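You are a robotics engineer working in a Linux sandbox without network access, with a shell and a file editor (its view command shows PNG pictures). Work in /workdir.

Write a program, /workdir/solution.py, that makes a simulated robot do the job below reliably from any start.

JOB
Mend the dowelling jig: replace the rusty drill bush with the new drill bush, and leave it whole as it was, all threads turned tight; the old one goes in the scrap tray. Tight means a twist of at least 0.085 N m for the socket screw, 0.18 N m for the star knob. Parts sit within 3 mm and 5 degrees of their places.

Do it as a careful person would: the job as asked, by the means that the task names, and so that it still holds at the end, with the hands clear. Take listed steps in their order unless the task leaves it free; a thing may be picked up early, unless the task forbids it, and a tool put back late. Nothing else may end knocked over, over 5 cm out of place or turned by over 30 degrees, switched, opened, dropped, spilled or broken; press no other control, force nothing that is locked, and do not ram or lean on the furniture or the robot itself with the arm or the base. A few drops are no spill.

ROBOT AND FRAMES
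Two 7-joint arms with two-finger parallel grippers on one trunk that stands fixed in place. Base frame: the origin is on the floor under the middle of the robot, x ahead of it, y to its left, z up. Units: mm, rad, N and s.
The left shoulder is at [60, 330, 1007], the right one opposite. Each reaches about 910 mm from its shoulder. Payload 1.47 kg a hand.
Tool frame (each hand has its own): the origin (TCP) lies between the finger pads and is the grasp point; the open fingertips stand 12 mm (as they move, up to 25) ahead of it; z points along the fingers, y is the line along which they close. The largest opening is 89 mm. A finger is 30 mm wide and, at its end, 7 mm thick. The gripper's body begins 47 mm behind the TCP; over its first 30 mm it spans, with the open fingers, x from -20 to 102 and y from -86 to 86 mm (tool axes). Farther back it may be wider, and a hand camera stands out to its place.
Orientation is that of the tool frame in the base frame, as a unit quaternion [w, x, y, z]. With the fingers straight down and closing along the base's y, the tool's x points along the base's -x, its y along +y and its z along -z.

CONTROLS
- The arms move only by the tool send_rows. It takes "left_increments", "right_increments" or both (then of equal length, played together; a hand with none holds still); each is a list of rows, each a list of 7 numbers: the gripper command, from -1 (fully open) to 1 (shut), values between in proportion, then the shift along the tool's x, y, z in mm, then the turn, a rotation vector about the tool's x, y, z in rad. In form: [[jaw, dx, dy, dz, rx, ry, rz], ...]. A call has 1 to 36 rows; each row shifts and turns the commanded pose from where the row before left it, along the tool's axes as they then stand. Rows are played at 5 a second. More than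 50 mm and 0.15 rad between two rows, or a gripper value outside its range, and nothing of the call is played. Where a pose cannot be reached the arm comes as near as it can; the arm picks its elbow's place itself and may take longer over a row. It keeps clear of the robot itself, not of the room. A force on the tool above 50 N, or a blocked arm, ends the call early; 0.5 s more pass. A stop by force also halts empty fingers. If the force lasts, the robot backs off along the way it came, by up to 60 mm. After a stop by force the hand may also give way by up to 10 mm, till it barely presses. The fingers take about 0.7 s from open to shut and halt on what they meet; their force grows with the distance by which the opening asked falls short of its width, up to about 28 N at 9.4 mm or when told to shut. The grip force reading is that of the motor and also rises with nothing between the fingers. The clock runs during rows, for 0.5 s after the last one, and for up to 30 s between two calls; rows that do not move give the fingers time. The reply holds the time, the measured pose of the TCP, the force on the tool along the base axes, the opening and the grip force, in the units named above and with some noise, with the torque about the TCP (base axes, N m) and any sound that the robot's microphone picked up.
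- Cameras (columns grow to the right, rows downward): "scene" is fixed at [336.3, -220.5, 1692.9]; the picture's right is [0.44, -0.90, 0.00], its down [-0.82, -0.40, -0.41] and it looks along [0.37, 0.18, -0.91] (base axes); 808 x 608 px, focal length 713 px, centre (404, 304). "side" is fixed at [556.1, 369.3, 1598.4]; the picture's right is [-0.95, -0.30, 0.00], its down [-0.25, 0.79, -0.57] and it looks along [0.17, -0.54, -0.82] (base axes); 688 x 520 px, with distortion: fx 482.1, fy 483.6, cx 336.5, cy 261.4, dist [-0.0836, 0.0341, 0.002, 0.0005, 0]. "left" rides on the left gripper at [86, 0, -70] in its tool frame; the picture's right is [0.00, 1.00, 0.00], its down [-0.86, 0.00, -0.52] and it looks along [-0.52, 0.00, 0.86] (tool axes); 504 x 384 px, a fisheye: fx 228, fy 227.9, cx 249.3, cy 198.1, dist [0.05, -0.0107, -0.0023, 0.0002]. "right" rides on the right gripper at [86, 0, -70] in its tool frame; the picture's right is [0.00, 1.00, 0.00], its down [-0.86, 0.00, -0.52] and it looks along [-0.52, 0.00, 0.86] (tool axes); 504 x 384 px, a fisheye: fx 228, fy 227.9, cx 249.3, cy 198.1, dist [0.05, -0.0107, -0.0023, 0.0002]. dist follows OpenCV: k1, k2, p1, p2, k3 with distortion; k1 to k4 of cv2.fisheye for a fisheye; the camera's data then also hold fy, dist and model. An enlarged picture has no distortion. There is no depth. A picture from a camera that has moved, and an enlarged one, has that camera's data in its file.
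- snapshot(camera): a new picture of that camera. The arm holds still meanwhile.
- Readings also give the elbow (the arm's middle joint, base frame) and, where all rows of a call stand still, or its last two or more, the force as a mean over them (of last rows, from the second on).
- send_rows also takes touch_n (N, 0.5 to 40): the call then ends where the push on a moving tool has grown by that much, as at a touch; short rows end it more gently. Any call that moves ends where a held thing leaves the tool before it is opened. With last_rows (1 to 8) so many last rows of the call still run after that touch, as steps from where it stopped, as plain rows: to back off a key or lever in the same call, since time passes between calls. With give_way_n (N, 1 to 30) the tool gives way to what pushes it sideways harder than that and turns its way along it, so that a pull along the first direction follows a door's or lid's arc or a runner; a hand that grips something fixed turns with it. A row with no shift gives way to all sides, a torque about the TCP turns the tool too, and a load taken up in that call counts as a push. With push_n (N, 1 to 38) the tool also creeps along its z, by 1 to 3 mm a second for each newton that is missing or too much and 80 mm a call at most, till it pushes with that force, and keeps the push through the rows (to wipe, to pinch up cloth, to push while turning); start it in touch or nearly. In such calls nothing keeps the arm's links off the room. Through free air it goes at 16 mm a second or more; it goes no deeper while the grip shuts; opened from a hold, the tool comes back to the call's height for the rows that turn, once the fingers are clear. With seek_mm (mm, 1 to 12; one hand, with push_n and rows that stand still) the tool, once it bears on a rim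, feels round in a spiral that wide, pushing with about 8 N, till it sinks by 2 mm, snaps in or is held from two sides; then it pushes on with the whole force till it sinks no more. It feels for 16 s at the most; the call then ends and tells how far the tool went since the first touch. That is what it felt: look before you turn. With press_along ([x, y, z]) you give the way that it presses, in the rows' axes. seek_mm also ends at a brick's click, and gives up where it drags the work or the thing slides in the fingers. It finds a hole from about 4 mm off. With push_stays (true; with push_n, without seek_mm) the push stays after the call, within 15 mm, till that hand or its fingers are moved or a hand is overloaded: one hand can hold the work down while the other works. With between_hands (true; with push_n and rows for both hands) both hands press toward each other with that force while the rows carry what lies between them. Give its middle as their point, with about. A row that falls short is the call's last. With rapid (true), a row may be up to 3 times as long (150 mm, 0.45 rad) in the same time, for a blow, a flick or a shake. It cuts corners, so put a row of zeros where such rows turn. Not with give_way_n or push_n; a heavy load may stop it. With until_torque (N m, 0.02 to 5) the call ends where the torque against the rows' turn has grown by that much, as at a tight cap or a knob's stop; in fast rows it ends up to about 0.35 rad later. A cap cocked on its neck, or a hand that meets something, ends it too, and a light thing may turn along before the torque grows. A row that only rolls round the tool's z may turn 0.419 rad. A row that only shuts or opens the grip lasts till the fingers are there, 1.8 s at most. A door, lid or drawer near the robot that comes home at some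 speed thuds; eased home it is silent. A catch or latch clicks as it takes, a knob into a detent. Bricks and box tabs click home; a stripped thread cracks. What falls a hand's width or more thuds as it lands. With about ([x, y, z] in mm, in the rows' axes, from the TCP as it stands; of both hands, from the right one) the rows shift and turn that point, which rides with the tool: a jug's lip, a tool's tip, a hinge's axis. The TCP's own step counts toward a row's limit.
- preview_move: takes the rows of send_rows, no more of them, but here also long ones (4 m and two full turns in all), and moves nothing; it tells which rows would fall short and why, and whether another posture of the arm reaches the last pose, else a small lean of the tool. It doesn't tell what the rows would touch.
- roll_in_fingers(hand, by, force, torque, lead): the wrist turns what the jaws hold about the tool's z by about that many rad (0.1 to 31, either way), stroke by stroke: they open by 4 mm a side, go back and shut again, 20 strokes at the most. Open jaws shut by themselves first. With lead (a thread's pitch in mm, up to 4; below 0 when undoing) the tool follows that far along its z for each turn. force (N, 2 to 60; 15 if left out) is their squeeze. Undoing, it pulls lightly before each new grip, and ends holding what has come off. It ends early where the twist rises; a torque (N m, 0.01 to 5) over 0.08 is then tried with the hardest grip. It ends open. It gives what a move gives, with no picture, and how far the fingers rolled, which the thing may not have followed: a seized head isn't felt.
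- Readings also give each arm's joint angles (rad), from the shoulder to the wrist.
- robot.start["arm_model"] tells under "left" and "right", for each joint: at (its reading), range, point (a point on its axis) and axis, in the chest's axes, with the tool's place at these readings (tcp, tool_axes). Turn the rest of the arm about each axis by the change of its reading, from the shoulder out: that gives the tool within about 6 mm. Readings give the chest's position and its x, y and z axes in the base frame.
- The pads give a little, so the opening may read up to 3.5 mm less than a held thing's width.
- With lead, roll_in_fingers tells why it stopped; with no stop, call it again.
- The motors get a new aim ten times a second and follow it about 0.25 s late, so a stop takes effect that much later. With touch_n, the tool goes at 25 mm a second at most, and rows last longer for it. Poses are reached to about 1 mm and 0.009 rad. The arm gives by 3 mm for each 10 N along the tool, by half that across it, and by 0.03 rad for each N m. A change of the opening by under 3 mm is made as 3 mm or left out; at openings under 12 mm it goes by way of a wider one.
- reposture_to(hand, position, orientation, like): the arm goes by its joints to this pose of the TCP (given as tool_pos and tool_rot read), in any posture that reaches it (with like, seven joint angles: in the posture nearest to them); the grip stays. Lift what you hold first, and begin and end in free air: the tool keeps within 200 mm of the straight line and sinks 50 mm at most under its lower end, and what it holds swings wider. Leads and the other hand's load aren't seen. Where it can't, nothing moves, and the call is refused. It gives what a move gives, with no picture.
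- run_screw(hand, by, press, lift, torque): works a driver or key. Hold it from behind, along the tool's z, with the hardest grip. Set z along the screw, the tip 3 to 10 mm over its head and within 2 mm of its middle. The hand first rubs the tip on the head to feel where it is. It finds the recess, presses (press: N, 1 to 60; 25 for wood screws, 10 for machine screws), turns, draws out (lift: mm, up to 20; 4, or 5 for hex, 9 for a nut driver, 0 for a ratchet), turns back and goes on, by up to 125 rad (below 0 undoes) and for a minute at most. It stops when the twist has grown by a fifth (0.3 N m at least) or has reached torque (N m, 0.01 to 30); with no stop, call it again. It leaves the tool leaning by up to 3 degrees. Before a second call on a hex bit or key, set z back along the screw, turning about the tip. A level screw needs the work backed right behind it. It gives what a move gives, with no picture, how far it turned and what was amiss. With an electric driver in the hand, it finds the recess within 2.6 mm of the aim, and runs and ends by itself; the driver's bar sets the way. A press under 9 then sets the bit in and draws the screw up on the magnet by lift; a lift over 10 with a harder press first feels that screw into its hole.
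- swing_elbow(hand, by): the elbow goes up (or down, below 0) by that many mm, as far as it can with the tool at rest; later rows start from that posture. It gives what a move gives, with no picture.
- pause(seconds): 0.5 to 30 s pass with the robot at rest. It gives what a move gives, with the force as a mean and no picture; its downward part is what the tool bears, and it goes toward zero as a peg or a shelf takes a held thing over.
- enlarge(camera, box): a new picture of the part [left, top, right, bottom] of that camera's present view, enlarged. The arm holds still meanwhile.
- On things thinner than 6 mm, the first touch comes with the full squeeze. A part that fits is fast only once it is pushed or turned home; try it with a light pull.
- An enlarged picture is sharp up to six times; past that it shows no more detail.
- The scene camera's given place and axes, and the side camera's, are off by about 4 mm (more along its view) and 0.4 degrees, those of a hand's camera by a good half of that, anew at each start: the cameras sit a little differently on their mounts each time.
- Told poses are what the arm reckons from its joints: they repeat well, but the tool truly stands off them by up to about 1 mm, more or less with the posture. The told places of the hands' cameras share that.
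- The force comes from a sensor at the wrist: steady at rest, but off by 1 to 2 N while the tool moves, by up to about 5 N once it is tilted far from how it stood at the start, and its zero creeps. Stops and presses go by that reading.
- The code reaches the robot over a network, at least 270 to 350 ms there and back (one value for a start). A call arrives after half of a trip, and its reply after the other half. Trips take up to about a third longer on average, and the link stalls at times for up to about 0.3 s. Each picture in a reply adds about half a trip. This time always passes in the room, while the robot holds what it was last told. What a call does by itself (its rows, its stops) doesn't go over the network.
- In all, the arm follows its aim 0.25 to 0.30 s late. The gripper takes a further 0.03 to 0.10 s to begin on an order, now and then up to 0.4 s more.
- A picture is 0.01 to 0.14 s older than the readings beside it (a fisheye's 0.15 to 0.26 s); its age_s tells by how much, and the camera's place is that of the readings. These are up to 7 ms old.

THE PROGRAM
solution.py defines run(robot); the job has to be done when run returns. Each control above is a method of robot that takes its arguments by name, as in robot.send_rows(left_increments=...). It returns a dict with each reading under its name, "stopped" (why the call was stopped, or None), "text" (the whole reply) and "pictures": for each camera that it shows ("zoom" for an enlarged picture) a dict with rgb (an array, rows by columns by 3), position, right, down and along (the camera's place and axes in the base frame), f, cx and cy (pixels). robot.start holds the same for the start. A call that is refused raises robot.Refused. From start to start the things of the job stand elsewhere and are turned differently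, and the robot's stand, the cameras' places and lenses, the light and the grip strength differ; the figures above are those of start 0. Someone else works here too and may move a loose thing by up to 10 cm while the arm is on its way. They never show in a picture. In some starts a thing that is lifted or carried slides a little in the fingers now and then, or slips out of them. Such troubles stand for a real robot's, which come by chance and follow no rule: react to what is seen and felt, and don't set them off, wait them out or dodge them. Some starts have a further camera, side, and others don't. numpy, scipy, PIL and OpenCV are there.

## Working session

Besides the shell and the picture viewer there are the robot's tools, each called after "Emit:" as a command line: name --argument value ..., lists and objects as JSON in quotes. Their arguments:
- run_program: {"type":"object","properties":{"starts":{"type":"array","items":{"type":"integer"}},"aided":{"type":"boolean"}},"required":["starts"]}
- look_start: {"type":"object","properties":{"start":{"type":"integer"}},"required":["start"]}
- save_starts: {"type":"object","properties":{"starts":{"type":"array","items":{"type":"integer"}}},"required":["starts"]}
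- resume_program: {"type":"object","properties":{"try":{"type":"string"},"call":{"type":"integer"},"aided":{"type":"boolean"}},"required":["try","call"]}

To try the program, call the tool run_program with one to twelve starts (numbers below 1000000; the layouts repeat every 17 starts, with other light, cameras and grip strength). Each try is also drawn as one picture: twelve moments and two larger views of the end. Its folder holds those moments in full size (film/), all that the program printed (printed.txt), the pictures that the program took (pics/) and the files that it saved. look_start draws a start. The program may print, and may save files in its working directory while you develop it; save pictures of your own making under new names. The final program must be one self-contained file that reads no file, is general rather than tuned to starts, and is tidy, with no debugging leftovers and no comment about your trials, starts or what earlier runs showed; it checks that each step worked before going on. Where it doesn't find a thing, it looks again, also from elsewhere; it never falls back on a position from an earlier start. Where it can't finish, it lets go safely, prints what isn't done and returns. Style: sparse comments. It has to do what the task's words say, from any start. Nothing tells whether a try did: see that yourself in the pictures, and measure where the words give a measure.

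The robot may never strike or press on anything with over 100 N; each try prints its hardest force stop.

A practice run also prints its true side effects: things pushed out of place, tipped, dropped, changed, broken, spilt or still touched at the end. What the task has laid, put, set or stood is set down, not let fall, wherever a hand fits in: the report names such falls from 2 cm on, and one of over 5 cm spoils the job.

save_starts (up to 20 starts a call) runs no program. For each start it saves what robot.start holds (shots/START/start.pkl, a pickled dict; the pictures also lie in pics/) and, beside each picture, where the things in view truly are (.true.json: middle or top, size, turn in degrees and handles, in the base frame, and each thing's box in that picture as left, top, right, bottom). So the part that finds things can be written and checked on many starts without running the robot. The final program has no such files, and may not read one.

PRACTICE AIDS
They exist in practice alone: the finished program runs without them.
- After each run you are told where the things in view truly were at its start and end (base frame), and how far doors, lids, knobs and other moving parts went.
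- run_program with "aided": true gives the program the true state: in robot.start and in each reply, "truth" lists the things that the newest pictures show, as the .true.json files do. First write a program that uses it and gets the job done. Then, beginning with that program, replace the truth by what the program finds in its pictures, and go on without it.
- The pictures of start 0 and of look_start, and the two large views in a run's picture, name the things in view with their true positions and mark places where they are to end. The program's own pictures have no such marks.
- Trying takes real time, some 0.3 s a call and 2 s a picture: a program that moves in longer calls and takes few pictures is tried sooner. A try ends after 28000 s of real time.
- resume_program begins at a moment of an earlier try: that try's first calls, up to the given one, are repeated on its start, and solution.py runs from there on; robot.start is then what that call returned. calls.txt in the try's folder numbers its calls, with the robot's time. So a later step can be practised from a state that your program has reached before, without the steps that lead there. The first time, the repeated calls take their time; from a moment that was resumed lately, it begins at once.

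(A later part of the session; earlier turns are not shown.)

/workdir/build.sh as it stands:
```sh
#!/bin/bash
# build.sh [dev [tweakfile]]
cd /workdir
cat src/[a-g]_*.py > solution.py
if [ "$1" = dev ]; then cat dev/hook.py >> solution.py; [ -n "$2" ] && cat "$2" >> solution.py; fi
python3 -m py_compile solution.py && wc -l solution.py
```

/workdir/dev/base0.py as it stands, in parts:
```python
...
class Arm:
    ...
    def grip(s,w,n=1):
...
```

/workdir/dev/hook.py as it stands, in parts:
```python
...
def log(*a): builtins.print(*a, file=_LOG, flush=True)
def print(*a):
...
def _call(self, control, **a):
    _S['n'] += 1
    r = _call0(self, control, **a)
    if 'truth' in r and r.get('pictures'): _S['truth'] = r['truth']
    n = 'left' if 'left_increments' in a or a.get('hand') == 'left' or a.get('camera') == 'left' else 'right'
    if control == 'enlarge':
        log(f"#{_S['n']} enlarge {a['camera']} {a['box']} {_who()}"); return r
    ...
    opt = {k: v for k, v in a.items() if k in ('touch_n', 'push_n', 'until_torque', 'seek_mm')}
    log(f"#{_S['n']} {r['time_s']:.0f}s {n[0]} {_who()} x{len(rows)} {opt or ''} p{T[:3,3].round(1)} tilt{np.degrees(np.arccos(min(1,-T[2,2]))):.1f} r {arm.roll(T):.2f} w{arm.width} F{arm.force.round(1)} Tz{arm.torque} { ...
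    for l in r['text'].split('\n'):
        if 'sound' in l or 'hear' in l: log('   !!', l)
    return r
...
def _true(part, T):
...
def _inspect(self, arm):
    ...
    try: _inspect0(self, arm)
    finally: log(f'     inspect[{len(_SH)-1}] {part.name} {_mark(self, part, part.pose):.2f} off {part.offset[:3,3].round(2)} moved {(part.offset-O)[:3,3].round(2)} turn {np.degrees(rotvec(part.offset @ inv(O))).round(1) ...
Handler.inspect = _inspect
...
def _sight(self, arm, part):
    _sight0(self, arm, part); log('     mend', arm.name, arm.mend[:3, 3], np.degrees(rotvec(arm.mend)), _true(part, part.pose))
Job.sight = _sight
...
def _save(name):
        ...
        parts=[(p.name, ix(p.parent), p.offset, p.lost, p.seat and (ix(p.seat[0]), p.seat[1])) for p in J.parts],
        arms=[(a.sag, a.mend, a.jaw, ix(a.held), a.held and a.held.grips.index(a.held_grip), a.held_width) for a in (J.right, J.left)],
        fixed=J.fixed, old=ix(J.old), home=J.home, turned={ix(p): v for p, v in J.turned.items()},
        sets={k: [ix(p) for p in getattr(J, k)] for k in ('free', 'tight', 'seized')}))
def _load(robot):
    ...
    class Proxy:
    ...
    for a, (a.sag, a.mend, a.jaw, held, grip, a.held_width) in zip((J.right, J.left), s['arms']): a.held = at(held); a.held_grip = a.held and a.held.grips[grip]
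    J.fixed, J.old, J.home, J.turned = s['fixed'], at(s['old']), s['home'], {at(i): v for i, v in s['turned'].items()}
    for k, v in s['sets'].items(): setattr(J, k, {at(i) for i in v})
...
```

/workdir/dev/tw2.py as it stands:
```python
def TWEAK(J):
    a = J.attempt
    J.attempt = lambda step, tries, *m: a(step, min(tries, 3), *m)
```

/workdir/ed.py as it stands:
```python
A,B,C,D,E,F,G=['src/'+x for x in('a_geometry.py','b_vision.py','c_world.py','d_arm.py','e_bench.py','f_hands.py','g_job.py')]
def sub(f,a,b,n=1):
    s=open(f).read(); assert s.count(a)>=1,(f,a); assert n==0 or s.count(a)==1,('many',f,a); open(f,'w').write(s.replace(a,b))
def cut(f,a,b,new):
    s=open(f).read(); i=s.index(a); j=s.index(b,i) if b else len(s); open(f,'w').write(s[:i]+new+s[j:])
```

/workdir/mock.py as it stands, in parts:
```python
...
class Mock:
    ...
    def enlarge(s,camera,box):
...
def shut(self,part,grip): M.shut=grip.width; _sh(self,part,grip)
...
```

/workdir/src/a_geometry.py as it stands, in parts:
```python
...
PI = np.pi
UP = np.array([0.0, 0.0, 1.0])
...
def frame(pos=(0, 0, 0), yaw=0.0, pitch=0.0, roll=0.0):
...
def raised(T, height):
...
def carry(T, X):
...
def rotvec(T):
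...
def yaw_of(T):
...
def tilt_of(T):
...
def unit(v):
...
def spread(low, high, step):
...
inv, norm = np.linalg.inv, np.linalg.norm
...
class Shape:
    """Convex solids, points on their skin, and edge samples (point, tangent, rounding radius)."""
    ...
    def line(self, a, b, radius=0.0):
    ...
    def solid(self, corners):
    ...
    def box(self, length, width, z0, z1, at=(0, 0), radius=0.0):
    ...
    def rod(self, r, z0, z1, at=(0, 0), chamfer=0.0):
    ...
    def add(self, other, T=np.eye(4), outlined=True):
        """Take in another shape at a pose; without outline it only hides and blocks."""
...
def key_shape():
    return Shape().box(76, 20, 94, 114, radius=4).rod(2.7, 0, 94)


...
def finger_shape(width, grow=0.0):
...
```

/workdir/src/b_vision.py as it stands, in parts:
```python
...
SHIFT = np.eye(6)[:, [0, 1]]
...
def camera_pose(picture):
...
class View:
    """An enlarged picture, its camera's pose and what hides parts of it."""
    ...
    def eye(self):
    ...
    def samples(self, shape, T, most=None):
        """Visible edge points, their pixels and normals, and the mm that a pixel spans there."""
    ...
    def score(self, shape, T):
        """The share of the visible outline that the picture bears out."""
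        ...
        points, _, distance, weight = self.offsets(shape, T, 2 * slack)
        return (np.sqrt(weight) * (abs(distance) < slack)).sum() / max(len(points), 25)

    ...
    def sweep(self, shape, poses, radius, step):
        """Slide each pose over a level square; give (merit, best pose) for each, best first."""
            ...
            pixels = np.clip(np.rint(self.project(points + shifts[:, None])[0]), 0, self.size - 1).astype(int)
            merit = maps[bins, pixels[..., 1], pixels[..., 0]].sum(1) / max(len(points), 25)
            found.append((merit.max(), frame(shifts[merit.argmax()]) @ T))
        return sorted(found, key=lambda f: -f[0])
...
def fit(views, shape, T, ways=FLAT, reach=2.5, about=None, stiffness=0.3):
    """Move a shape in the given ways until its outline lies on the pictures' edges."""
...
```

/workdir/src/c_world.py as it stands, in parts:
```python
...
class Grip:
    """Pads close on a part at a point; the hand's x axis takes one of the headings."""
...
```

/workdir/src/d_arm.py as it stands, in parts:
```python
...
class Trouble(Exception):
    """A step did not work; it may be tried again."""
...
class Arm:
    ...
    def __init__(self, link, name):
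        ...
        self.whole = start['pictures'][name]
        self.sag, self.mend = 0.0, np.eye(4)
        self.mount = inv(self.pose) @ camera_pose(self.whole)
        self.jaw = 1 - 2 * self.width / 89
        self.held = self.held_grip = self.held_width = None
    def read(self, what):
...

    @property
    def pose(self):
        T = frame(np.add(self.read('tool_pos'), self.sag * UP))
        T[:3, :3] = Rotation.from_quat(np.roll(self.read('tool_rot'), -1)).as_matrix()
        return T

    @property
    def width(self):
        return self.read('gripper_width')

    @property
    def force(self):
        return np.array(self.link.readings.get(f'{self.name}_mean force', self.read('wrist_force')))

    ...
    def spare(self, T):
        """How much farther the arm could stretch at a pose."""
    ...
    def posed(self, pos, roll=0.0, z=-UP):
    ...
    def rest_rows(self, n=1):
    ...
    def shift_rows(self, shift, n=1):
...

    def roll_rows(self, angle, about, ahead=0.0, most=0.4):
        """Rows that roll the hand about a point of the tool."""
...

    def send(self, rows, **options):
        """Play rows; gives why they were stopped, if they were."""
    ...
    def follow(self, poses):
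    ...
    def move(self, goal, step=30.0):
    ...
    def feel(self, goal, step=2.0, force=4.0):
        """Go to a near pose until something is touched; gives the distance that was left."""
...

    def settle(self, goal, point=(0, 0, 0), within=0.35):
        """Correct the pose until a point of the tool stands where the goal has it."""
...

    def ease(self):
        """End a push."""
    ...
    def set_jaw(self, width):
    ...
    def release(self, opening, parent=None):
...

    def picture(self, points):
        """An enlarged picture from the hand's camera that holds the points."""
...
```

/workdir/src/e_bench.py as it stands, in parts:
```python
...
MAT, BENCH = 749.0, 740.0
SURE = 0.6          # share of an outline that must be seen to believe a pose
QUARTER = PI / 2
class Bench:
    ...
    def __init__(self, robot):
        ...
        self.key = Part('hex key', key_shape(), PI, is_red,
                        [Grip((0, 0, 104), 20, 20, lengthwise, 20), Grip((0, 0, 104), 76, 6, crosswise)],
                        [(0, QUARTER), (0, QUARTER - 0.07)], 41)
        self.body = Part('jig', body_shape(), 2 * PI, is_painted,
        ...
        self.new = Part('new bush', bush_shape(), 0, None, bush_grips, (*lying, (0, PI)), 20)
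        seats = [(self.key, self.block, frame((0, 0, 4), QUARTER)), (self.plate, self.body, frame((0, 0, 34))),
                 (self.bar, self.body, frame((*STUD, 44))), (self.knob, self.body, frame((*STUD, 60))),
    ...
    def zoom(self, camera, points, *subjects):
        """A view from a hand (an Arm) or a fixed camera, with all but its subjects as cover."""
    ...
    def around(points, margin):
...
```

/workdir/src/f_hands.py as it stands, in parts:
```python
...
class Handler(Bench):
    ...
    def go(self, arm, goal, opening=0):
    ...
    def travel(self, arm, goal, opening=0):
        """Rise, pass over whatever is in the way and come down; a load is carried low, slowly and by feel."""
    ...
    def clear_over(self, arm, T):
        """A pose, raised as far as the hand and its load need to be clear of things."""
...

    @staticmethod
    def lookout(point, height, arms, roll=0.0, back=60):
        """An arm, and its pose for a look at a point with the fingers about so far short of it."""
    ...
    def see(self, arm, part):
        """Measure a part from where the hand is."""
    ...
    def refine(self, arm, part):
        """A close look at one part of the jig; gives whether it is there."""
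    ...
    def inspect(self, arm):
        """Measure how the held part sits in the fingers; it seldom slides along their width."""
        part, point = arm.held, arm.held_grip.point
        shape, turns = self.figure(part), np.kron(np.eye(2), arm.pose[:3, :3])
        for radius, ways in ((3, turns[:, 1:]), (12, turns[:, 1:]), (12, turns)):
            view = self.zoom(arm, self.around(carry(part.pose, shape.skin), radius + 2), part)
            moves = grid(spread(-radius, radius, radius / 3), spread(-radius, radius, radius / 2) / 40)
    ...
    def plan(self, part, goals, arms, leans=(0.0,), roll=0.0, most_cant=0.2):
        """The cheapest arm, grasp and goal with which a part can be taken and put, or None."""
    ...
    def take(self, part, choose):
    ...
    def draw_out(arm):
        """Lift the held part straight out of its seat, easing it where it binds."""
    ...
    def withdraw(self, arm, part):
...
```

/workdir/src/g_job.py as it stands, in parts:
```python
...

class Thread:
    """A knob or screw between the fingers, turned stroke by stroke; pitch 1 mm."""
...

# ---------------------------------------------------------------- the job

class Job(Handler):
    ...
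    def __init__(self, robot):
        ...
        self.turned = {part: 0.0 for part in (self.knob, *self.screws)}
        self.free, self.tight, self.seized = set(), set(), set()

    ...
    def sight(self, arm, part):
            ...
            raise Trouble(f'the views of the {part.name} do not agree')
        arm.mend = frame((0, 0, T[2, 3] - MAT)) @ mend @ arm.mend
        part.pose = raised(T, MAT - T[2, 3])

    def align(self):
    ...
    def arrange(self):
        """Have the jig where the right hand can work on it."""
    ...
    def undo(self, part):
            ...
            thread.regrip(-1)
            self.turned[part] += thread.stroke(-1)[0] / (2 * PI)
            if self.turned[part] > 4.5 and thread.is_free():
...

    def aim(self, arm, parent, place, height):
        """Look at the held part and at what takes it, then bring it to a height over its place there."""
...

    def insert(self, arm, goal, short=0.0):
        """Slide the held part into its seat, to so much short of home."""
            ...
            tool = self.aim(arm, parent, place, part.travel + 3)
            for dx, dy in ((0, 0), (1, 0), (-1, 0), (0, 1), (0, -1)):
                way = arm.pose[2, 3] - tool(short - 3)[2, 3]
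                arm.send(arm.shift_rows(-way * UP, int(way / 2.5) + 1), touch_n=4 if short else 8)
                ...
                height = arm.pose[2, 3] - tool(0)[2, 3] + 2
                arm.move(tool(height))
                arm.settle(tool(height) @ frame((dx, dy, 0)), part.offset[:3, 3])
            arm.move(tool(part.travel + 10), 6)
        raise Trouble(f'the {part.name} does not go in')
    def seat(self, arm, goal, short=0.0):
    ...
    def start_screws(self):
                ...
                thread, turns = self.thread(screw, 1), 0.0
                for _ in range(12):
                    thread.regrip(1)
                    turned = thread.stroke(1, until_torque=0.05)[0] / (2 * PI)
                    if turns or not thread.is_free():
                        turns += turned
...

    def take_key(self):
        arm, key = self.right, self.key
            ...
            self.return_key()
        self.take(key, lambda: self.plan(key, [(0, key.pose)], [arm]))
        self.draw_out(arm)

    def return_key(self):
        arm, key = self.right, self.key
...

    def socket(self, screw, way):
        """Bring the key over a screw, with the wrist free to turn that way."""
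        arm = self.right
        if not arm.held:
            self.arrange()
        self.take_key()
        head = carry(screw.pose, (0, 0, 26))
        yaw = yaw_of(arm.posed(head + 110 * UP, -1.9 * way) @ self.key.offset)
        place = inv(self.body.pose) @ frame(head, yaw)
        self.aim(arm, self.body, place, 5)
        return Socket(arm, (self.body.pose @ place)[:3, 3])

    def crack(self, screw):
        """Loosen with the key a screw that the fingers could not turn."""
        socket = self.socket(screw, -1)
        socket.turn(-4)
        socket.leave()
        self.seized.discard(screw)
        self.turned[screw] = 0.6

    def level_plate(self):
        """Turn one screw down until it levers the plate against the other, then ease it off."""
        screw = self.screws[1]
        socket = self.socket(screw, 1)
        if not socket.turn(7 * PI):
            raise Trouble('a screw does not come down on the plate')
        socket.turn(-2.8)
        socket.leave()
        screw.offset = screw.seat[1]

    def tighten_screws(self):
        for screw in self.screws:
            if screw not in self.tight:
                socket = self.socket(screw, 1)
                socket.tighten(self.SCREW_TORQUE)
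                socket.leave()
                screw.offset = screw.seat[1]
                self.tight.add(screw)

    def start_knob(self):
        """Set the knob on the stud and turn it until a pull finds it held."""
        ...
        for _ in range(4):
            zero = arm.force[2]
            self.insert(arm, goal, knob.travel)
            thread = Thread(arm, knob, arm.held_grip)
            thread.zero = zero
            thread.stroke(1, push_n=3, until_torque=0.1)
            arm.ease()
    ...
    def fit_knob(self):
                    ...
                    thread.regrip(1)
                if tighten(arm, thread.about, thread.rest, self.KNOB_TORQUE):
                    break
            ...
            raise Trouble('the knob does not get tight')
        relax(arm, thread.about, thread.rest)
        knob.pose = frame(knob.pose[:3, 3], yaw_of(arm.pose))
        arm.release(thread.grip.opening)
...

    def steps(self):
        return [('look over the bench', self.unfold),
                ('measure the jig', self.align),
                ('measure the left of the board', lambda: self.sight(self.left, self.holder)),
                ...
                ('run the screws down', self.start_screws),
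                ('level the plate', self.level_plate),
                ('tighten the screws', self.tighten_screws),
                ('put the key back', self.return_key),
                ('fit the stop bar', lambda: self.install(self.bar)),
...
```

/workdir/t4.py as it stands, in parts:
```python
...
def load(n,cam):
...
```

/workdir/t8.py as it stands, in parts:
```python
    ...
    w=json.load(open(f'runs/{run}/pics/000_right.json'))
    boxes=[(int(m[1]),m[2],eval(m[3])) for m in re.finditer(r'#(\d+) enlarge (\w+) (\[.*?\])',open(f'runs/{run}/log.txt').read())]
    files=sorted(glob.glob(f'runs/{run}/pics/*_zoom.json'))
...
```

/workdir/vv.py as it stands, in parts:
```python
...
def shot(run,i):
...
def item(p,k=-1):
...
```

```bash
cd /workdir && grep -n ">>>" runs/020_start*/log.txt | awk -F: '{print $1":"$2": "$3}' | sed 's/runs\/020_//; s/\/log.txt//' | awk '/>>>  /{print}' | head -60; grep -n "scan.*jig" runs/020_start*/log.txt | cut -c1-190 | head -40
```

```text
start0:538: >>>   a screw does not come down on the plate
start0:753: >>>   the key does not find the socket
start0:1099: >>>   the jig is not where it was
start0:1204: >>>   the jig was not found
start0:1303: >>>   the jig was not found
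start0:1405: >>>   the jig was not found
start0:1473: >>>   the jig was not found
start0:1538: >>>   the jig was not found
start2:588: >>>   the key does not find the socket
start2:762: >>>   the key does not find the socket
start2:870: >>>   the hex key does not go in
start2:991: >>>   the hex key does not go in
start2:1109: >>>   the hex key does not go in
start2:1148: >>>   there is no way to take the hex key
start5:563: >>>   a screw does not come down on the plate
start5:694: >>>   a screw does not come down on the plate
start5:801: >>>   the hex key does not go in
start5:829: >>>   the hex key is not where it was
start5:1167: >>>   the hex key was not found
start8:609: >>>   a screw does not come down on the plate
start8:726: >>>   the hex key does not go in
start8:841: >>>   the hex key does not go in
start8:956: >>>   the hex key does not go in
start8:1012: >>>   the hex key is not where it was
start8:1154: >>>   there is no way to take the hex key
runs/020_start0/log.txt:6:     scan[1] jig 0.81 c[644.6 -98.  782.5] yaw -42.9 tilt 0.0 | err [7.6 8.  0.5] true yaw -43.0 tilt 0 15.0s
runs/020_start0/log.txt:7:     scan[1] jig 0.42 c[ 666.5 -117.9  782.5] yaw -44.0 tilt 0.0 | err [ 29.5 -11.9   0.5] true yaw -43.0 tilt 0 15.0s
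runs/020_start0/log.txt:8:     scan[1] jig 0.33 c[533.4 -30.5 782.5] yaw 89.6 tilt 0.0 | err [-103.6   75.5    0.5] true yaw -43.0 tilt 0 15.0s
runs/020_start0/log.txt:1105:     scan[82] jig 0.31 c[ 713.7 -228.5  782.5] yaw 62.1 tilt 0.0 | err [-3.3  4.5  5.5] true yaw -118.0 tilt 90 6.9s
runs/020_start0/log.txt:1106:     scan[82] jig 0.27 c[ 689.6 -227.9  782.5] yaw 62.0 tilt 0.0 | err [-27.4   5.1   5.5] true yaw -118.0 tilt 90 6.9s
runs/020_start0/log.txt:1107:     scan[82] jig 0.21 c[ 726.7 -198.7  782.5] yaw -117.6 tilt 0.0 | err [ 9.7 34.3  5.5] true yaw -118.0 tilt 90 6.9s
runs/020_start0/log.txt:1110:     scan[83] jig 0.80 c[ 549.4 -131.6  782.5] yaw -158.3 tilt 0.0 | err [-167.6  101.4    5.5] true yaw -118.0 tilt 90 9.9s
runs/020_start0/log.txt:1111:     scan[83] jig 0.71 c[ 489.7 -182.9  782.5] yaw -92.3 tilt 0.0 | err [-227.3   50.1    5.5] true yaw -118.0 tilt 90 9.9s
runs/020_start0/log.txt:1112:     scan[83] jig 0.48 c[ 463.5 -149.9  782.5] yaw 135.2 tilt 0.0 | err [-253.5   83.1    5.5] true yaw -118.0 tilt 90 9.9s
runs/020_start0/log.txt:1123:     scan[86] jig 0.38 c[ 712.2 -228.7  782.5] yaw -117.7 tilt 0.0 | err [-4.8  4.3  5.5] true yaw -118.0 tilt 90 4.9s
runs/020_start0/log.txt:1124:     scan[86] jig 0.34 c[ 709.9 -195.2  782.5] yaw 62.0 tilt 0.0 | err [-7.1 37.8  5.5] true yaw -118.0 tilt 90 4.9s
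runs/020_start0/log.txt:1125:     scan[86] jig 0.33 c[ 730.8 -235.5  782.5] yaw 77.1 tilt 0.0 | err [13.8 -2.5  5.5] true yaw -118.0 tilt 90 4.9s
runs/020_start0/log.txt:1128:     scan[87] jig 0.78 c[625.6 -13.4 782.5] yaw -93.2 tilt 0.0 | err [-91.4 219.6   5.5] true yaw -118.0 tilt 90 8.6s
runs/020_start0/log.txt:1129:     scan[87] jig 0.56 c[631.9  62.9 782.5] yaw -95.3 tilt 0.0 | err [-85.1 295.9   5.5] true yaw -118.0 tilt 90 8.6s
runs/020_start0/log.txt:1130:     scan[87] jig 0.44 c[ 714.4 -224.4  782.5] yaw -117.8 tilt 0.0 | err [-2.6  8.6  5.5] true yaw -118.0 tilt 90 8.6s
runs/020_start0/log.txt:1141:     scan[90] jig 0.88 c[ 744.6 -201.7  782.5] yaw 137.2 tilt 0.0 | err [27.6 31.3  5.5] true yaw -118.0 tilt 90 5.7s
runs/020_start0/log.txt:1142:     scan[90] jig 0.85 c[ 691.7 -152.1  782.5] yaw 136.9 tilt 0.0 | err [-25.3  80.9   5.5] true yaw -118.0 tilt 90 5.7s
runs/020_start0/log.txt:1143:     scan[90] jig 0.42 c[ 698.7 -231.4  782.5] yaw -99.0 tilt 0.0 | err [-18.3   1.6   5.5] true yaw -118.0 tilt 90 5.7s
runs/020_start0/log.txt:1152:     scan[93] jig 0.32 c[ 713.6 -228.7  782.5] yaw 63.7 tilt 0.0 | err [-3.4  4.3  5.5] true yaw -118.0 tilt 90 10.3s
runs/020_start0/log.txt:1153:     scan[93] jig 0.25 c[ 737.5 -215.4  782.5] yaw 45.5 tilt 0.0 | err [20.5 17.6  5.5] true yaw -118.0 tilt 90 10.3s
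runs/020_start0/log.txt:1154:     scan[93] jig 0.24 c[ 762.  -329.9  782.5] yaw 99.3 tilt 0.0 | err [ 45.  -96.9   5.5] true yaw -118.0 tilt 90 10.3s
runs/020_start0/log.txt:1157:     scan[95] jig 0.27 c[ 712.3 -238.4  782.5] yaw 37.4 tilt 0.0 | err [-4.7 -5.4  5.5] true yaw -118.0 tilt 90 9.2s
runs/020_start0/log.txt:1158:     scan[95] jig 0.24 c[ 719.5 -215.8  782.5] yaw -122.7 tilt 0.0 | err [ 2.5 17.2  5.5] true yaw -118.0 tilt 90 9.2s
runs/020_start0/log.txt:1159:     scan[95] jig 0.21 c[ 727.9 -198.   782.5] yaw -121.7 tilt 0.0 | err [10.9 35.   5.5] true yaw -118.0 tilt 90 9.2s
runs/020_start0/log.txt:1162:     scan[97] jig 0.18 c[ 736.2 -397.3  782.5] yaw 159.8 tilt 0.0 | err [  19.2 -164.3    5.5] true yaw -118.0 tilt 90 5.0s
runs/020_start0/log.txt:1163:     scan[97] jig 0.17 c[ 676.2 -391.1  782.5] yaw 0.1 tilt 0.0 | err [ -40.8 -158.1    5.5] true yaw -118.0 tilt 90 5.0s
runs/020_start0/log.txt:1164:     scan[97] jig 0.15 c[ 640.2 -628.9  782.5] yaw 156.1 tilt 0.0 | err [ -76.8 -395.9    5.5] true yaw -118.0 tilt 90 5.0s
runs/020_start0/log.txt:1167:     scan[98] jig 0.88 c[ 541.6 -331.5  782.5] yaw -1.3 tilt 0.0 | err [-175.4  -98.5    5.5] true yaw -118.0 tilt 90 9.7s
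runs/020_start0/log.txt:1168:     scan[98] jig 0.60 c[ 484.9 -340.5  782.5] yaw -93.2 tilt 0.0 | err [-232.1 -107.5    5.5] true yaw -118.0 tilt 90 9.7s
runs/020_start0/log.txt:1169:     scan[98] jig 0.51 c[ 489.  -370.1  782.5] yaw -98.7 tilt 0.0 | err [-228.  -137.1    5.5] true yaw -118.0 tilt 90 9.7s
runs/020_start0/log.txt:1183:     scan[102] jig 0.50 c[ 723.7 -166.7  782.5] yaw -59.3 tilt 0.0 | err [ 6.7 66.3  5.5] true yaw -118.0 tilt 90 8.3s
runs/020_start0/log.txt:1184:     scan[102] jig 0.41 c[ 750.6 -182.8  782.5] yaw 59.7 tilt 0.0 | err [33.6 50.2  5.5] true yaw -118.0 tilt 90 8.3s
runs/020_start0/log.txt:1185:     scan[102] jig 0.37 c[ 883.7 -105.4  782.5] yaw 89.9 tilt 0.0 | err [166.7 127.6   5.5] true yaw -118.0 tilt 90 8.3s
runs/020_start0/log.txt:1189:     scan[103] jig 0.40 c[ 272.2 -179.6  782.5] yaw -93.2 tilt 0.0 | err [-444.8   53.4    5.5] true yaw -118.0 tilt 90 0.9s
runs/020_start0/log.txt:1190:     scan[103] jig 0.36 c[ 299.2 -179.1  782.5] yaw 76.8 tilt 0.0 | err [-417.8   53.9    5.5] true yaw -118.0 tilt 90 0.9s
runs/020_start0/log.txt:1191:     scan[103] jig 0.34 c[ 294.5 -160.2  782.5] yaw 177.0 tilt 0.0 | err [-422.5   72.8    5.5] true yaw -118.0 tilt 90 0.9s
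runs/020_start0/log.txt:1195:     scan[104] jig 0.94 c[ 539.9 -526.9  782.5] yaw -22.0 tilt 0.0 | err [-177.1 -293.9    5.5] true yaw -118.0 tilt 90 5.6s
runs/020_start0/log.txt:1196:     scan[104] jig 0.50 c[ 477.6 -546.   782.5] yaw 65.9 tilt 0.0 | err [-239.4 -313.     5.5] true yaw -118.0 tilt 90 5.6s
runs/020_start0/log.txt:1197:     scan[104] jig 0.48 c[ 483.6 -468.   782.5] yaw -98.7 tilt 0.0 | err [-233.4 -235.     5.5] true yaw -118.0 tilt 90 5.6s
runs/020_start0/log.txt:1210:     scan[109] jig 0.32 c[ 713.7 -228.5  782.5] yaw 62.1 tilt 0.0 | err [-3.3  4.5  5.5] true yaw -118.0 tilt 90 6.8s
```

```bash
cd /workdir && cat > t9.py <<'E'
exec(open('vv.py').read())
from collections import defaultdict
R=defaultdict(list)
for run in ('020_start0','020_start2','020_start5','020_start8'):
    S=pickle.load(open(f'runs/{run}/shots.pkl','rb'))
    for i,p in enumerate(S):
        if not p['items']: continue
        v,p=shot(run,i); name,T,s=item(p,0)
        n=len(v.samples(s,T)[0]); sc=v.score(s,T)
        if sc>0.6: R[name,p['tag'].split('<')[0]].append((round(n/len(s.edges),2),n))
for k,v in sorted(R.items()): print(k,len(v),sorted(v)[:6],sorted(v)[-1])
E
python3 t9.py
```

```text
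('hex key', 'confirm') 6 [(0.69, 142), (0.7, 144), (0.7, 144), (0.83, 171), (0.88, 183), (0.91, 189)] (0.91, 189)
('hex key', 'inspect') 52 [(0.25, 51), (0.25, 51), (0.27, 55), (0.28, 57), (0.31, 64), (0.34, 70)] (0.45, 93)
('hex key', 'measure') 15 [(0.31, 64), (0.34, 71), (0.35, 72), (0.35, 72), (0.35, 72), (0.35, 72)] (0.9, 187)
('hex key', 'search') 11 [(0.36, 74), (0.51, 105), (0.53, 109), (0.67, 138), (0.7, 144), (0.7, 144)] (0.88, 183)
('jig', 'align') 8 [(0.4, 932), (0.41, 964), (0.41, 978), (0.42, 983), (0.42, 985), (0.43, 1002)] (0.43, 1020)
('jig', 'measure') 84 [(0.21, 389), (0.24, 453), (0.25, 469), (0.28, 351), (0.28, 357), (0.28, 665)] (0.6, 598)
('jig', 'search') 16 [(0.02, 34), (0.02, 40), (0.03, 58), (0.03, 59), (0.03, 66), (0.04, 72)] (0.07, 136)
('jig', 'sight') 12 [(0.28, 656), (0.31, 730), (0.34, 791), (0.35, 824), (0.37, 861), (0.37, 874)] (0.41, 964)
('jig', 'survey') 4 [(0.4, 932), (0.41, 964), (0.42, 984), (0.43, 1002)] (0.43, 1002)
('keeper plate', 'inspect') 4 [(0.54, 342), (0.56, 352), (0.56, 352), (0.56, 352)] (0.56, 352)
('keeper plate', 'measure') 4 [(0.58, 368), (0.58, 368), (0.59, 370), (0.59, 370)] (0.59, 370)
('keeper plate', 'refine') 8 [(0.56, 257), (0.57, 259), (0.57, 260), (0.57, 261), (0.6, 272), (0.6, 272)] (0.6, 273)
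('key block', 'measure') 30 [(0.44, 93), (0.44, 93), (0.44, 93), (0.44, 93), (0.44, 93), (0.45, 94)] (0.62, 129)
('new bush', 'confirm') 4 [(0.55, 144), (0.57, 149), (0.6, 155), (0.64, 167)] (0.64, 167)
('new bush', 'inspect') 4 [(0.44, 114), (0.45, 117), (0.45, 118), (0.47, 122)] (0.47, 122)
('new bush', 'measure') 9 [(0.58, 150), (0.59, 153), (0.61, 158), (0.61, 159), (0.61, 159), (0.62, 161)] (0.67, 175)
('new bush', 'refine') 4 [(0.47, 123), (0.48, 124), (0.48, 124), (0.48, 124)] (0.48, 124)
('new bush', 'search') 4 [(0.57, 147), (0.63, 163), (0.63, 165), (0.63, 165)] (0.63, 165)
('rusty bush', 'measure') 4 [(0.56, 146), (0.6, 156), (0.6, 157), (0.67, 173)] (0.67, 173)
('rusty bush', 'refine') 4 [(0.52, 135), (0.54, 141), (0.54, 141), (0.55, 142)] (0.55, 142)
('scrap tray', 'measure') 4 [(0.44, 312), (0.5, 353), (0.51, 362), (0.51, 362)] (0.51, 362)
('screw holder', 'sight') 12 [(0.48, 111), (0.48, 112), (0.49, 113), (0.49, 113), (0.5, 115), (0.5, 116)] (0.72, 166)
('socket screw', 'refine') 24 [(0.34, 30), (0.35, 31), (0.35, 31), (0.35, 31), (0.35, 31), (0.35, 31)] (0.42, 37)
('star knob', 'refine') 4 [(0.44, 65), (0.44, 65), (0.44, 65), (0.45, 66)] (0.45, 66)
('stop bar', 'inspect') 3 [(0.43, 135), (0.43, 135), (0.47, 149)] (0.47, 149)
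('stop bar', 'measure') 1 [(0.52, 163)] (0.52, 163)
('stop bar', 'refine') 4 [(0.5, 158), (0.51, 161), (0.51, 161), (0.51, 161)] (0.51, 161)
```

```bash
cd /workdir && cp -r src src_020 && cat > /tmp/e1.py <<'E'
exec(open('ed.py').read())
sub(A,'''    return Shape().box(76, 20, 94, 114, radius=4).rod(2.7, 0, 94)
''','''    return Shape().box(76, 20, 92, 112, radius=4).rod(2.7, 0, 92)


def key_tip_shape():
    shape, turns = Shape(2.0), np.arange(7) * PI / 3 + PI / 6
    corners = 2.89 * np.column_stack([np.cos(turns), np.sin(turns), 0 * turns])
    for corner in corners[1:]:
        shape.line(corner, corner + 26 * UP)
    shape.step = 0.3
    for a, b in zip(corners, corners[1:]):
        shape.line(a, b)
    shape.step = 2.0
    return shape.solid(np.vstack([corners, corners + 40 * UP]))
''')
sub(B,"return (np.sqrt(weight) * (abs(distance) < slack)).sum() / max(len(points), 25)","return (np.sqrt(weight) * (abs(distance) < slack)).sum() / max(len(points), 25, len(shape.edges) / 5)")
sub(B,".sum(1) / max(len(points), 25)\n",".sum(1) / max(len(points), 25, min(len(shape.edges) / 5, 44))\n")

sub(D,'''        self.sag, self.mend = 0.0, np.eye(4)
        self.mount = inv(self.pose) @ camera_pose(self.whole)
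''','''        self.sag, self.mend, self.sighted = 0.0, np.eye(4), False
        self.sightings, self.steady = [], (None, None)
        self.mount, self.bias = inv(self.told) @ camera_pose(self.whole), np.zeros(3)
''')
cut(D,'''    @property
    def pose(self):''','''    @property
    def width''','''    @property
    def told(self):
        T = frame(self.read('tool_pos'))
        T[:3, :3] = Rotation.from_quat(np.roll(self.read('tool_rot'), -1)).as_matrix()
        return T

    @property
    def pose(self):
        """The tool's pose; a picture tells it more finely than a reading does."""
        readings, T = self.steady
        return raised(T if readings is self.link.readings else self.told, self.sag)

''')
cut(D,'''    @property
    def torque(self):''','''    @property
    def turn(self)''','''    @property
    def torque(self):
        return np.array(self.read('torque'))

''')
cut(D,"    def roll_rows(","    def send(",'''    def roll_rows(self, angle, about, ahead=0.0, most=0.4, axis=UP):
        """Rows that roll the hand about an axis through a point of the tool."""
        n = int(max(abs(angle) / most, np.hypot(angle * norm(np.cross(about, axis)), ahead) / 1.85)) + 1
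        turn = axis * angle / n
        return [[self.jaw, *twist(axis * ahead / n, turn, about)[:3, 3], *turn]] * n

''')
cut(D,"    def settle(","    def ease(",'''    def settle(self, goal, point=(0, 0, 0), within=0.3):
        """Correct the pose until a point of the tool stands where the goal has it."""
        for _ in range(4):
            if within < 0.6 and self.steady[0] is not self.link.readings:
                self.picture(carry(self.pose, [point]))
            miss = carry(goal, point) - carry(self.pose, point)
            turn = rotvec(goal @ inv(self.pose))
            if norm(miss[:2]) < within and abs(miss[2]) < 1 and norm(turn) < 0.012:
                return
            turn = turn * (norm(turn) > 0.008)
            self.follow([twist(0.9 * miss, turn, carry(self.pose, point)) @ self.pose])

''')
cut(D,"    def picture(",None,'''    def learn_mount(self):
        """Split the camera's told poses into a mount that rides on the tool and a bias that does not."""
        tools, lenses = np.swapaxes(self.sightings, 0, 1)
        A = np.vstack([np.hstack([T[:3, :3], np.eye(3)[:, :2]]) for T in tools])
        *at, dx, dy = np.linalg.lstsq(A, (lenses - tools)[:, :3, 3].ravel(), rcond=None)[0]
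        turn = Rotation.from_matrix((inv(tools) @ lenses)[:, :3, :3]).mean().as_rotvec()
        self.mount, self.bias, self.sighted = twist(at, turn, np.zeros(3)), np.array([dx, dy, 0]), True

    def picture(self, points):
        """An enlarged picture from the hand's camera that holds the points."""
        lens = self.pose @ self.mend @ self.mount
        whole = dict(self.whole, **dict(zip(('right', 'down', 'along', 'position'), lens[:3].T)))
        picture = self.link.enlarge(self.name, whole, points)
        self.sightings.append((self.told, camera_pose(picture)))
        if self.sighted:
            self.learn_mount()
        self.steady = self.link.readings, frame(-self.bias) @ camera_pose(picture) @ inv(self.mount)
        fingers = Shape().add(finger_shape(round(self.width), 0.7), self.pose, False)
        return View(picture, self.pose @ self.mend @ self.mount, fingers)
''')
sub(E,"[Grip((0, 0, 104), 20, 20, lengthwise, 20), Grip((0, 0, 104), 76, 6, crosswise)]","[Grip((0, 0, 102), 20, 19, lengthwise, 20), Grip((0, 0, 102), 76, 6, crosswise)]")
sub(E,"[(0, QUARTER), (0, QUARTER - 0.07)], 41)","[(0, QUARTER), (0, QUARTER - 0.07)], 40)")
sub(E,"frame((0, 0, 4), QUARTER)","frame((0, 0, 5), QUARTER)")

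sub(F,'''        part, point = arm.held, arm.held_grip.point
        shape, turns''','''        part, point = arm.held, arm.held_grip.point
        if part is self.key and tilt_of(part.pose) < 0.3:
            return self.inspect_key(arm)
        shape, turns''')
sub(F,'''    @staticmethod
    def grasps(''','''    def inspect_key(self, arm):
        """Find the held key's tip; the key pivots between the pads."""
        key, shape = self.key, key_tip_shape()
        for radius in (6, 20):
            view = self.zoom(arm, self.around(carry(key.pose, [(0, 0, -4), (0, 0, 30)]), radius + 3), key)
            pivot = carry(key.pose, arm.held_grip.point)
            poses = [twist([0, 0, 0], arm.pose[:3, 1] * a, pivot) @ key.pose for a in spread(-radius, radius, 4) / 100]
            for _, T in view.sweep(shape, poses, 2.8, 0.4)[:1]:
                T = fit([view], shape, T, SHIFT, 0.8)
                if view.score(shape, T) > SURE:
                    turn = np.cross(unit(key.pose[:3, 3] - pivot), unit(T[:3, 3] - pivot))
                    key.pose = twist([0, 0, 0], turn, pivot) @ key.pose
                    return
        raise Trouble('the tip of the key is not seen')

    @staticmethod
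    def grasps(''')

cut(G,"class Thread:","# ---------------------------------------------------------------- the job",'''class Turner:
    """The hand, turning something about an axis through a point of the tool; threads have a pitch of 1 mm."""

    def __init__(self, arm, about, axis=UP):
        self.arm, self.about, self.axis = arm, about, axis
        self.tare()

    def tare(self):
        self.idle = self.arm.force, self.arm.torque

    @property
    def load(self):
        return self.arm.force - self.idle[0]

    @property
    def twist(self):
        """The twist that resists a clockwise turn, in N m."""
        lever = self.arm.pose[:3, :3] @ self.about / 1000
        return (self.arm.torque - self.idle[1] - np.cross(lever, self.load)) @ -self.arm.pose[:3, :3] @ self.axis

    def roll(self, angle, most, lead=1.0, **options):
        """Gives the angle that was turned, and whether the twist stopped it."""
        arm, first = self.arm, self.arm.turn
        stopped = arm.send(arm.roll_rows(angle, self.about, lead * angle / (2 * PI), most, self.axis), **options)
        return arm.turn - first, bool(stopped)

    def tighten(self, torque):
        """Turn on in small steps until the twist, read at rest, is reached; gives whether it was."""
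        for _ in range(40):
            lack = torque - self.twist
            if lack <= 0:
                return True
            step = min(np.clip(1.5 * lack, 0.03, 0.25), self.arm.ROLL + 0.1 - self.arm.turn)
            if step < 0.02:
                break
            self.roll(step, 0.08)
        return False

    def relax(self):
        """Turn back until the twist is gone."""
        for _ in range(8):
            if abs(self.twist) < 0.03:
                break
            self.roll(-0.03 * np.sign(self.twist), 0.08)


class Thread(Turner):
    """A knob or screw between the fingers, turned stroke by stroke."""

    def __init__(self, arm, part, grip):
        super().__init__(arm, carry(inv(arm.pose), part.pose[:3, 3]) * [1, 0, 0] * (grip.point[0] != 0))
        self.part, self.grip = part, grip
        self.centre = np.append(part.pose[:2, 3], (part.pose @ grip.tool(0))[2, 3])
        # An off-centre grip keeps the fingers clear of the next bush over this much roll.
        free = 2.0 if grip.point[0] else 2 * PI
        self.ends = {way: np.clip(arm.turn + way * free, -arm.ROLL, arm.ROLL) for way in (-1, 1)}

    def regrip(self, way):
        arm = self.arm
        back = self.ends[-way] - arm.turn
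        if self.part.period:
            back = self.part.period * np.trunc(back / self.part.period)
        arm.set_jaw(self.grip.opening)
        drop = arm.pose[2, 3] - self.centre[2]
        if arm.send(arm.rest_rows() + arm.roll_rows(back, self.about, drop) + arm.rest_rows(2)):
            raise Trouble(f'the fingers met something beside the {self.part.name}')
        self.tare()
        miss = self.centre - carry(arm.pose, self.about)
        if norm(miss) > 0.8:
            arm.send(arm.shift_rows(0.85 * miss))
        arm.shut(self.part, self.grip)

    def stroke(self, way, most=0.4, **options):
        """Turn as far as the wrist goes; gives the turns made and whether the twist stopped it."""
        angle, stopped = self.roll(self.ends[way] - self.arm.turn, most, 'push_n' not in options, **options)
        if self.arm.width < self.grip.width - 4:
            raise Trouble(f'the fingers slid off the {self.part.name}')
        return abs(angle) / (2 * PI), stopped

    def is_free(self):
        """Try with a light pull."""
        arm = self.arm
        arm.send(arm.shift_rows(3 * UP, 2) + arm.rest_rows(2))
        free = self.load[2] > -2
        arm.send(arm.shift_rows(-2.5 * UP if free else -3 * UP))
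        return free


class Socket(Turner):
    """The held key over a screw's socket, turned stroke by stroke."""
    OFFSETS = [(0, 0), (0.7, 0), (-0.7, 0), (0, 0.7), (0, -0.7), (1.4, 0), (-1.4, 0)]
    PLAY = 0.26         # of the key in the socket, in rad

    def __init__(self, arm, head):
        super().__init__(arm, arm.held.offset[:3, 3], -arm.held.offset[:3, 2])
        self.head, self.way = np.array(head), 1

    @property
    def depth(self):
        return self.head[2] - carry(self.arm.pose, self.about)[2]

    @property
    def inside(self):
        return 2.4 < self.depth < 5.3

    def hover(self, offset=(0, 0)):
        arm, key = self.arm, self.arm.held
        goal = frame(self.head + 2.5 * UP, yaw_of(key.pose)) @ inv(key.offset)
        arm.settle(goal @ frame((*offset, 0)), self.about)
        self.tare()

    def touch(self):
        """Lower the tip until it bears; gives whether it does."""
        way = 6 - self.depth
        return bool(self.arm.send(self.arm.shift_rows(-way * UP, int(way) + 1), touch_n=2))

    def enter(self, way):
        """Set the key in, with the wrist free to turn that way."""
        arm = self.arm
        for offset in self.OFFSETS:
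            self.leave()
            back = PI / 3 * np.trunc((-way * (arm.ROLL - 0.3) - arm.turn) * 3 / PI)
            if back:
                self.roll(back, 0.145, 0)
            self.hover(offset)
            self.touch()
            self.way = way
            for _ in range(3):
                if not self.inside:
                    self.roll(1.15 * way, 0.09, 0, push_n=4, until_torque=0.04)
                if self.depth < 0.8:
                    break
            if self.inside:
                return arm.ease()
        raise Trouble('the key does not find the socket')

    def turn(self, angle):
        """Turn by an angle; clockwise, only until the twist rises. Gives whether it rose."""
        arm, way = self.arm, np.sign(angle)
        while angle * way > 0.1:
            if not self.inside or way * arm.turn > arm.ROLL - 0.4:
                self.enter(way)
            if way > 0 and self.twist > 0.035:
                return True
            options = {'until_torque': 0.04} if way > 0 else {}
            turned, _ = self.roll(way * min(abs(angle), arm.ROLL - way * arm.turn), 0.09, **options)
            angle -= turned
            self.head[2] -= turned / (2 * PI)
        return False

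    def leave(self):
        """Take the load off the key and draw it out; it binds while it bears on a flank."""
        arm = self.arm
        if self.depth > -1:
            arm.ease()
            self.relax()
        for turn in (-0.45, 0.2, -0.4, 0.6, -0.2):
            way = self.depth + 2.5
            if way < 1.5:
                return
            if self.depth > 2:
                self.roll(turn * self.way * self.PLAY, 0.08, 0)
                arm.send(arm.shift_rows((self.load * [0.3, 0.3, 0]).clip(-1, 1)))
            arm.send(arm.shift_rows(way * UP, int(way) + 1) + arm.rest_rows(2), touch_n=3)
            if self.load[2] < -2:
                self.touch()
        raise Trouble('the key binds in the socket')


''')
sub(G,'''        arm.mend = frame((0, 0, T[2, 3] - MAT)) @ mend @ arm.mend
        part.pose = raised(T, MAT - T[2, 3])
''','''        arm.mend, bias = frame((0, 0, T[2, 3] - MAT)) @ mend @ arm.mend, arm.bias
        arm.learn_mount()
        part.pose = frame(bias - arm.bias) @ raised(T, MAT - T[2, 3])
''')
sub(G,"self.turned[part] += thread.stroke(-1)[0] / (2 * PI)","self.turned[part] += thread.stroke(-1)[0]")
sub(G,"turned = thread.stroke(1, until_torque=0.05)[0] / (2 * PI)","turned = thread.stroke(1, until_torque=0.05)[0]")
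sub(G,'''    def take_key(self):''','''    def snug(self, screw, back=0.0):
        """Turn a screw with the fingers until it bears on the plate, then back by an angle."""
        thread = self.thread(screw, 1)
        for _ in range(6):
            thread.regrip(1)
            turned, stopped = thread.stroke(1, 0.2, until_torque=0.04)
            thread.centre[2] -= min(turned, screw.offset[2, 3] - screw.seat[1][2, 3])
            screw.offset = raised(screw.offset, -min(turned, screw.offset[2, 3] - screw.seat[1][2, 3]))
            if stopped and thread.twist > 0.03:
                break
        if back:
            thread.regrip(-1)
            thread.roll(-back, 0.4)
        screw.offset = screw.seat[1]
        self.right.release(thread.grip.opening)
        self.withdraw(self.right, screw)

    def take_key(self):''')
sub(G,'''        self.take(key, lambda: self.plan(key, [(0, key.pose)], [arm]))
        self.draw_out(arm)
''','''        self.take(key, lambda: self.plan(key, [(0, key.pose)], [arm]))
        key.pose = raised(key.pose, (self.block.pose @ key.seat[1] - key.pose)[2, 3])
        self.draw_out(arm)
''')
cut(G,"    def socket(self","    def start_knob(",'''    def socket(self, screw, way):
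        """Set the key in a screw, with the wrist free to turn that way."""
        arm, key = self.right, self.key
        if not arm.held:
            self.arrange()
        self.take_key()
        yaw = yaw_of(arm.posed(screw.pose[:3, 3] + 130 * UP, -1.9 * way) @ key.offset)
        self.aim(arm, self.body, inv(self.body.pose) @ frame(carry(screw.pose, (0, 0, 26)), yaw), 8, 8)
        if not self.refine(arm, screw):
            raise Trouble('the head of a screw is not seen')
        head = carry(screw.pose, (0, 0, 26))
        # The head's rim tells how far the tip stands out, and with that where the camera has it.
        socket = Socket(arm, head)
        socket.hover((0, 4.2))
        if not socket.touch() or socket.depth > 3:
            raise Trouble('the key does not touch the head')
        key.pose = raised(key.pose, socket.depth)
        arm.send(arm.shift_rows(3.5 * UP, 2))
        self.inspect(arm)
        socket = Socket(arm, head)
        socket.enter(way)
        return socket

    def crack(self, screw):
        """Loosen with the key a screw that the fingers could not turn."""
        socket = self.socket(screw, -1)
        socket.turn(-3)
        socket.leave()
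        self.seized.discard(screw)
        self.turned[screw] = 0.5

    def tighten(self, screw):
        socket = self.socket(screw, 1)
        for _ in range(4):
            tight = socket.turn(6 * PI) and socket.tighten(self.SCREW_TORQUE)
            socket.leave()
            if tight:
                return
        raise Trouble('a screw does not get tight')

''')
cut(G,"    def aim(self","    def insert(",'''    def aim(self, arm, parent, place, height, short=0.0):
        """Look at the held part and at what takes it, then bring it to a height over its place there."""
        def tool(height):
            return raised(parent.pose @ place, height) @ inv(arm.held.offset)
        hover = tool(height + 12)
        steps = ((-70, 0, 0), (0, 60, 0), (0, -60, 0), (0, 0, 0)) if arm.held is self.plate else ((-25, 0, 0), (0, 0, 0))
        looks = [frame(hover[:3, :3] @ step * [1, 1, 0]) @ hover for step in steps]
        looks = [self.clear_over(arm, T) for T in looks]
        self.go(arm, next((T for T in looks if arm.spare(T) > 8), looks[-1]))
        self.see(arm, parent)
        self.inspect(arm)
        goal = tool(height) @ frame((-short, 0, 0))
        self.travel(arm, self.clear_over(arm, goal))
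        arm.settle(raised(goal, (arm.pose - goal)[2, 3]), arm.held.offset[:3, 3], 0.7)
        if arm.feel(goal, 3) > 2:
            raise Trouble(f'the {arm.held.name} met something over its place')
        return tool

''')
sub(G,'''            for dx, dy in ((0, 0), (1, 0), (-1, 0), (0, 1), (0, -1)):
                way = arm.pose''','''            height = part.travel + 3
            for dx, dy in ((0, 0), (1, 0), (-1, 0), (0, 1), (0, -1)):
                arm.settle(tool(height) @ frame((dx, dy, 0)), part.offset[:3, 3])
                way = arm.pose''')
sub(G,'''                arm.move(tool(height))
                arm.settle(tool(height) @ frame((dx, dy, 0)), part.offset[:3, 3])
''','''                arm.move(tool(height))
''')
sub(G,'''            zero = arm.force[2]
            self.insert(arm, goal, knob.travel)
            thread = Thread(arm, knob, arm.held_grip)
            thread.zero = zero
''','''            idle = arm.force, arm.torque
            self.insert(arm, goal, knob.travel)
            thread = Thread(arm, knob, arm.held_grip)
            thread.idle = idle
''')
sub(G,"if tighten(arm, thread.about, thread.rest, self.KNOB_TORQUE):","if thread.tighten(self.KNOB_TORQUE):")
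sub(G,"        relax(arm, thread.about, thread.rest)\n","        thread.relax()\n")
sub(G,'''                ('level the plate', self.level_plate),
                ('tighten the screws', self.tighten_screws),
''','''                ('level the plate', lambda: self.snug(second, 2.8)),
                ('turn the first screw home', lambda: self.snug(first)),
                ('turn the second screw home', lambda: self.snug(second)),
                ('tighten the first screw', lambda: self.tighten(first)),
                ('tighten the second screw', lambda: self.tighten(second)),
''')
sub(G,'''    def steps(self):
''','''    def steps(self):
        first, second = self.screws
''')
sub(G,"self.free, self.tight, self.seized = set(), set(), set()","self.free, self.seized = set(), set()")
H='dev/hook.py'
sub(H,"Tz{arm.torque}","Tz{arm.torque[2]}")
sub(H,"('free', 'tight', 'seized')","('free', 'seized')")
sub(H,"arms=[(a.sag, a.mend, a.jaw,","cams=[(a.sighted, a.sightings, a.mount, a.bias) for a in (J.right, J.left)], arms=[(a.sag, a.mend, a.jaw,")
sub(H,"    J.fixed, J.old,","    for a, (a.sighted, a.sightings, a.mount, a.bias) in zip((J.right, J.left), s['cams']): pass\n    J.fixed, J.old,")
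sub(H,"log('     mend', arm.name,","log('     bias', arm.bias, arm.mount[:3, 3], 'mend', arm.name,")
sub(H,"    for l in r['text']","""    f = sys._getframe(1)
    while f and not isinstance(f.f_locals.get('self'), Turner): f = f.f_back
    if f:
        s = f.f_locals['self']
        if hasattr(s, 'idle'): log(f"        twist {s.twist:.3f} load {s.load.round(1)}" + (f" depth {s.depth:.2f} miss {(T[:3,:3].T @ (carry(T, s.about) - s.head))[:2].round(2)}" if isinstance(s, Socket) else ''))
    for l in r['text']""")
sub(H,'''{np.degrees(rotvec(part.offset @ inv(O))).round(1)}', _true(part, part.pose))''','''{np.degrees(rotvec(part.offset @ inv(O))).round(1)}', _true(part, part.pose), f'tip {_S["view"].score(key_tip_shape(), part.pose):.2f}' if part is self.key else '')''')
E
python3 /tmp/e1.py && ./build.sh dev dev/tw2.py && grep -n "torque" src/*.py | grep -v until_torque
```

```text
2236 solution.py
src/d_arm.py:73:    def torque(self):
src/d_arm.py:74:        return np.array(self.read('torque'))
src/g_job.py:13:        self.idle = self.arm.force, self.arm.torque
src/g_job.py:23:        return (self.arm.torque - self.idle[1] - np.cross(lever, self.load)) @ -self.arm.pose[:3, :3] @ self.axis
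src/g_job.py:31:    def tighten(self, torque):
src/g_job.py:34:            lack = torque - self.twist
src/g_job.py:607:            idle = arm.force, arm.torque
```

```bash
cd /workdir && cat > /tmp/e2.py <<'E'
exec(open('ed.py').read())
sub(G,'''        thread = self.thread(screw, 1)
        for _ in range(6):
            thread.regrip(1)
            turned, stopped = thread.stroke(1, 0.2, until_torque=0.04)
            thread.centre[2] -= min(turned, screw.offset[2, 3] - screw.seat[1][2, 3])
            screw.offset = raised(screw.offset, -min(turned, screw.offset[2, 3] - screw.seat[1][2, 3]))
            if stopped and thread.twist > 0.03:
''','''        thread = self.thread(screw, 1)
        thread.centre[2] -= max((screw.offset - screw.seat[1])[2, 3] - 0.4, 0)
        for _ in range(6):
            thread.regrip(1)
            if thread.stroke(1, 0.2, until_torque=0.04)[1] and thread.twist > 0.03:
''')
sub(G,'''                if not self.inside:
                    self.roll(1.15 * way, 0.09, 0, push_n=4, until_torque=0.04)
''','''                if not self.inside and self.roll(1.15 * way, 0.09, 0, push_n=4, until_torque=0.04)[1]:
                    self.roll(-0.5 * way * self.PLAY, 0.04, 0, push_n=4)
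''')
sub(G,'''        while angle * way > 0.1:
            if not''','''        for _ in range(12):
            if angle * way < 0.1:
                break
            if not''')
E
python3 /tmp/e2.py; cat > dev/x_end.py <<'E'
def TWEAK(J):
    a = J.attempt
    J.attempt = lambda step, tries, *m: a(step, min(tries, 2), *m)
    S = dict(J.steps())
    names = ['look over the bench','measure the jig','feel the height of the jig','tighten the first screw','tighten the second screw','put the key back','take the knob off','take the stop bar off','fit the stop bar','fit and tighten the knob','slide the jig back','take the hands away']
    J.steps = lambda: [(n, S[n]) for n in names]
    def nosearch(part): raise Trouble('no search for ' + part.name)
    J.search = nosearch
E
./build.sh dev dev/x_end.py
```

```text
2241 solution.py
```

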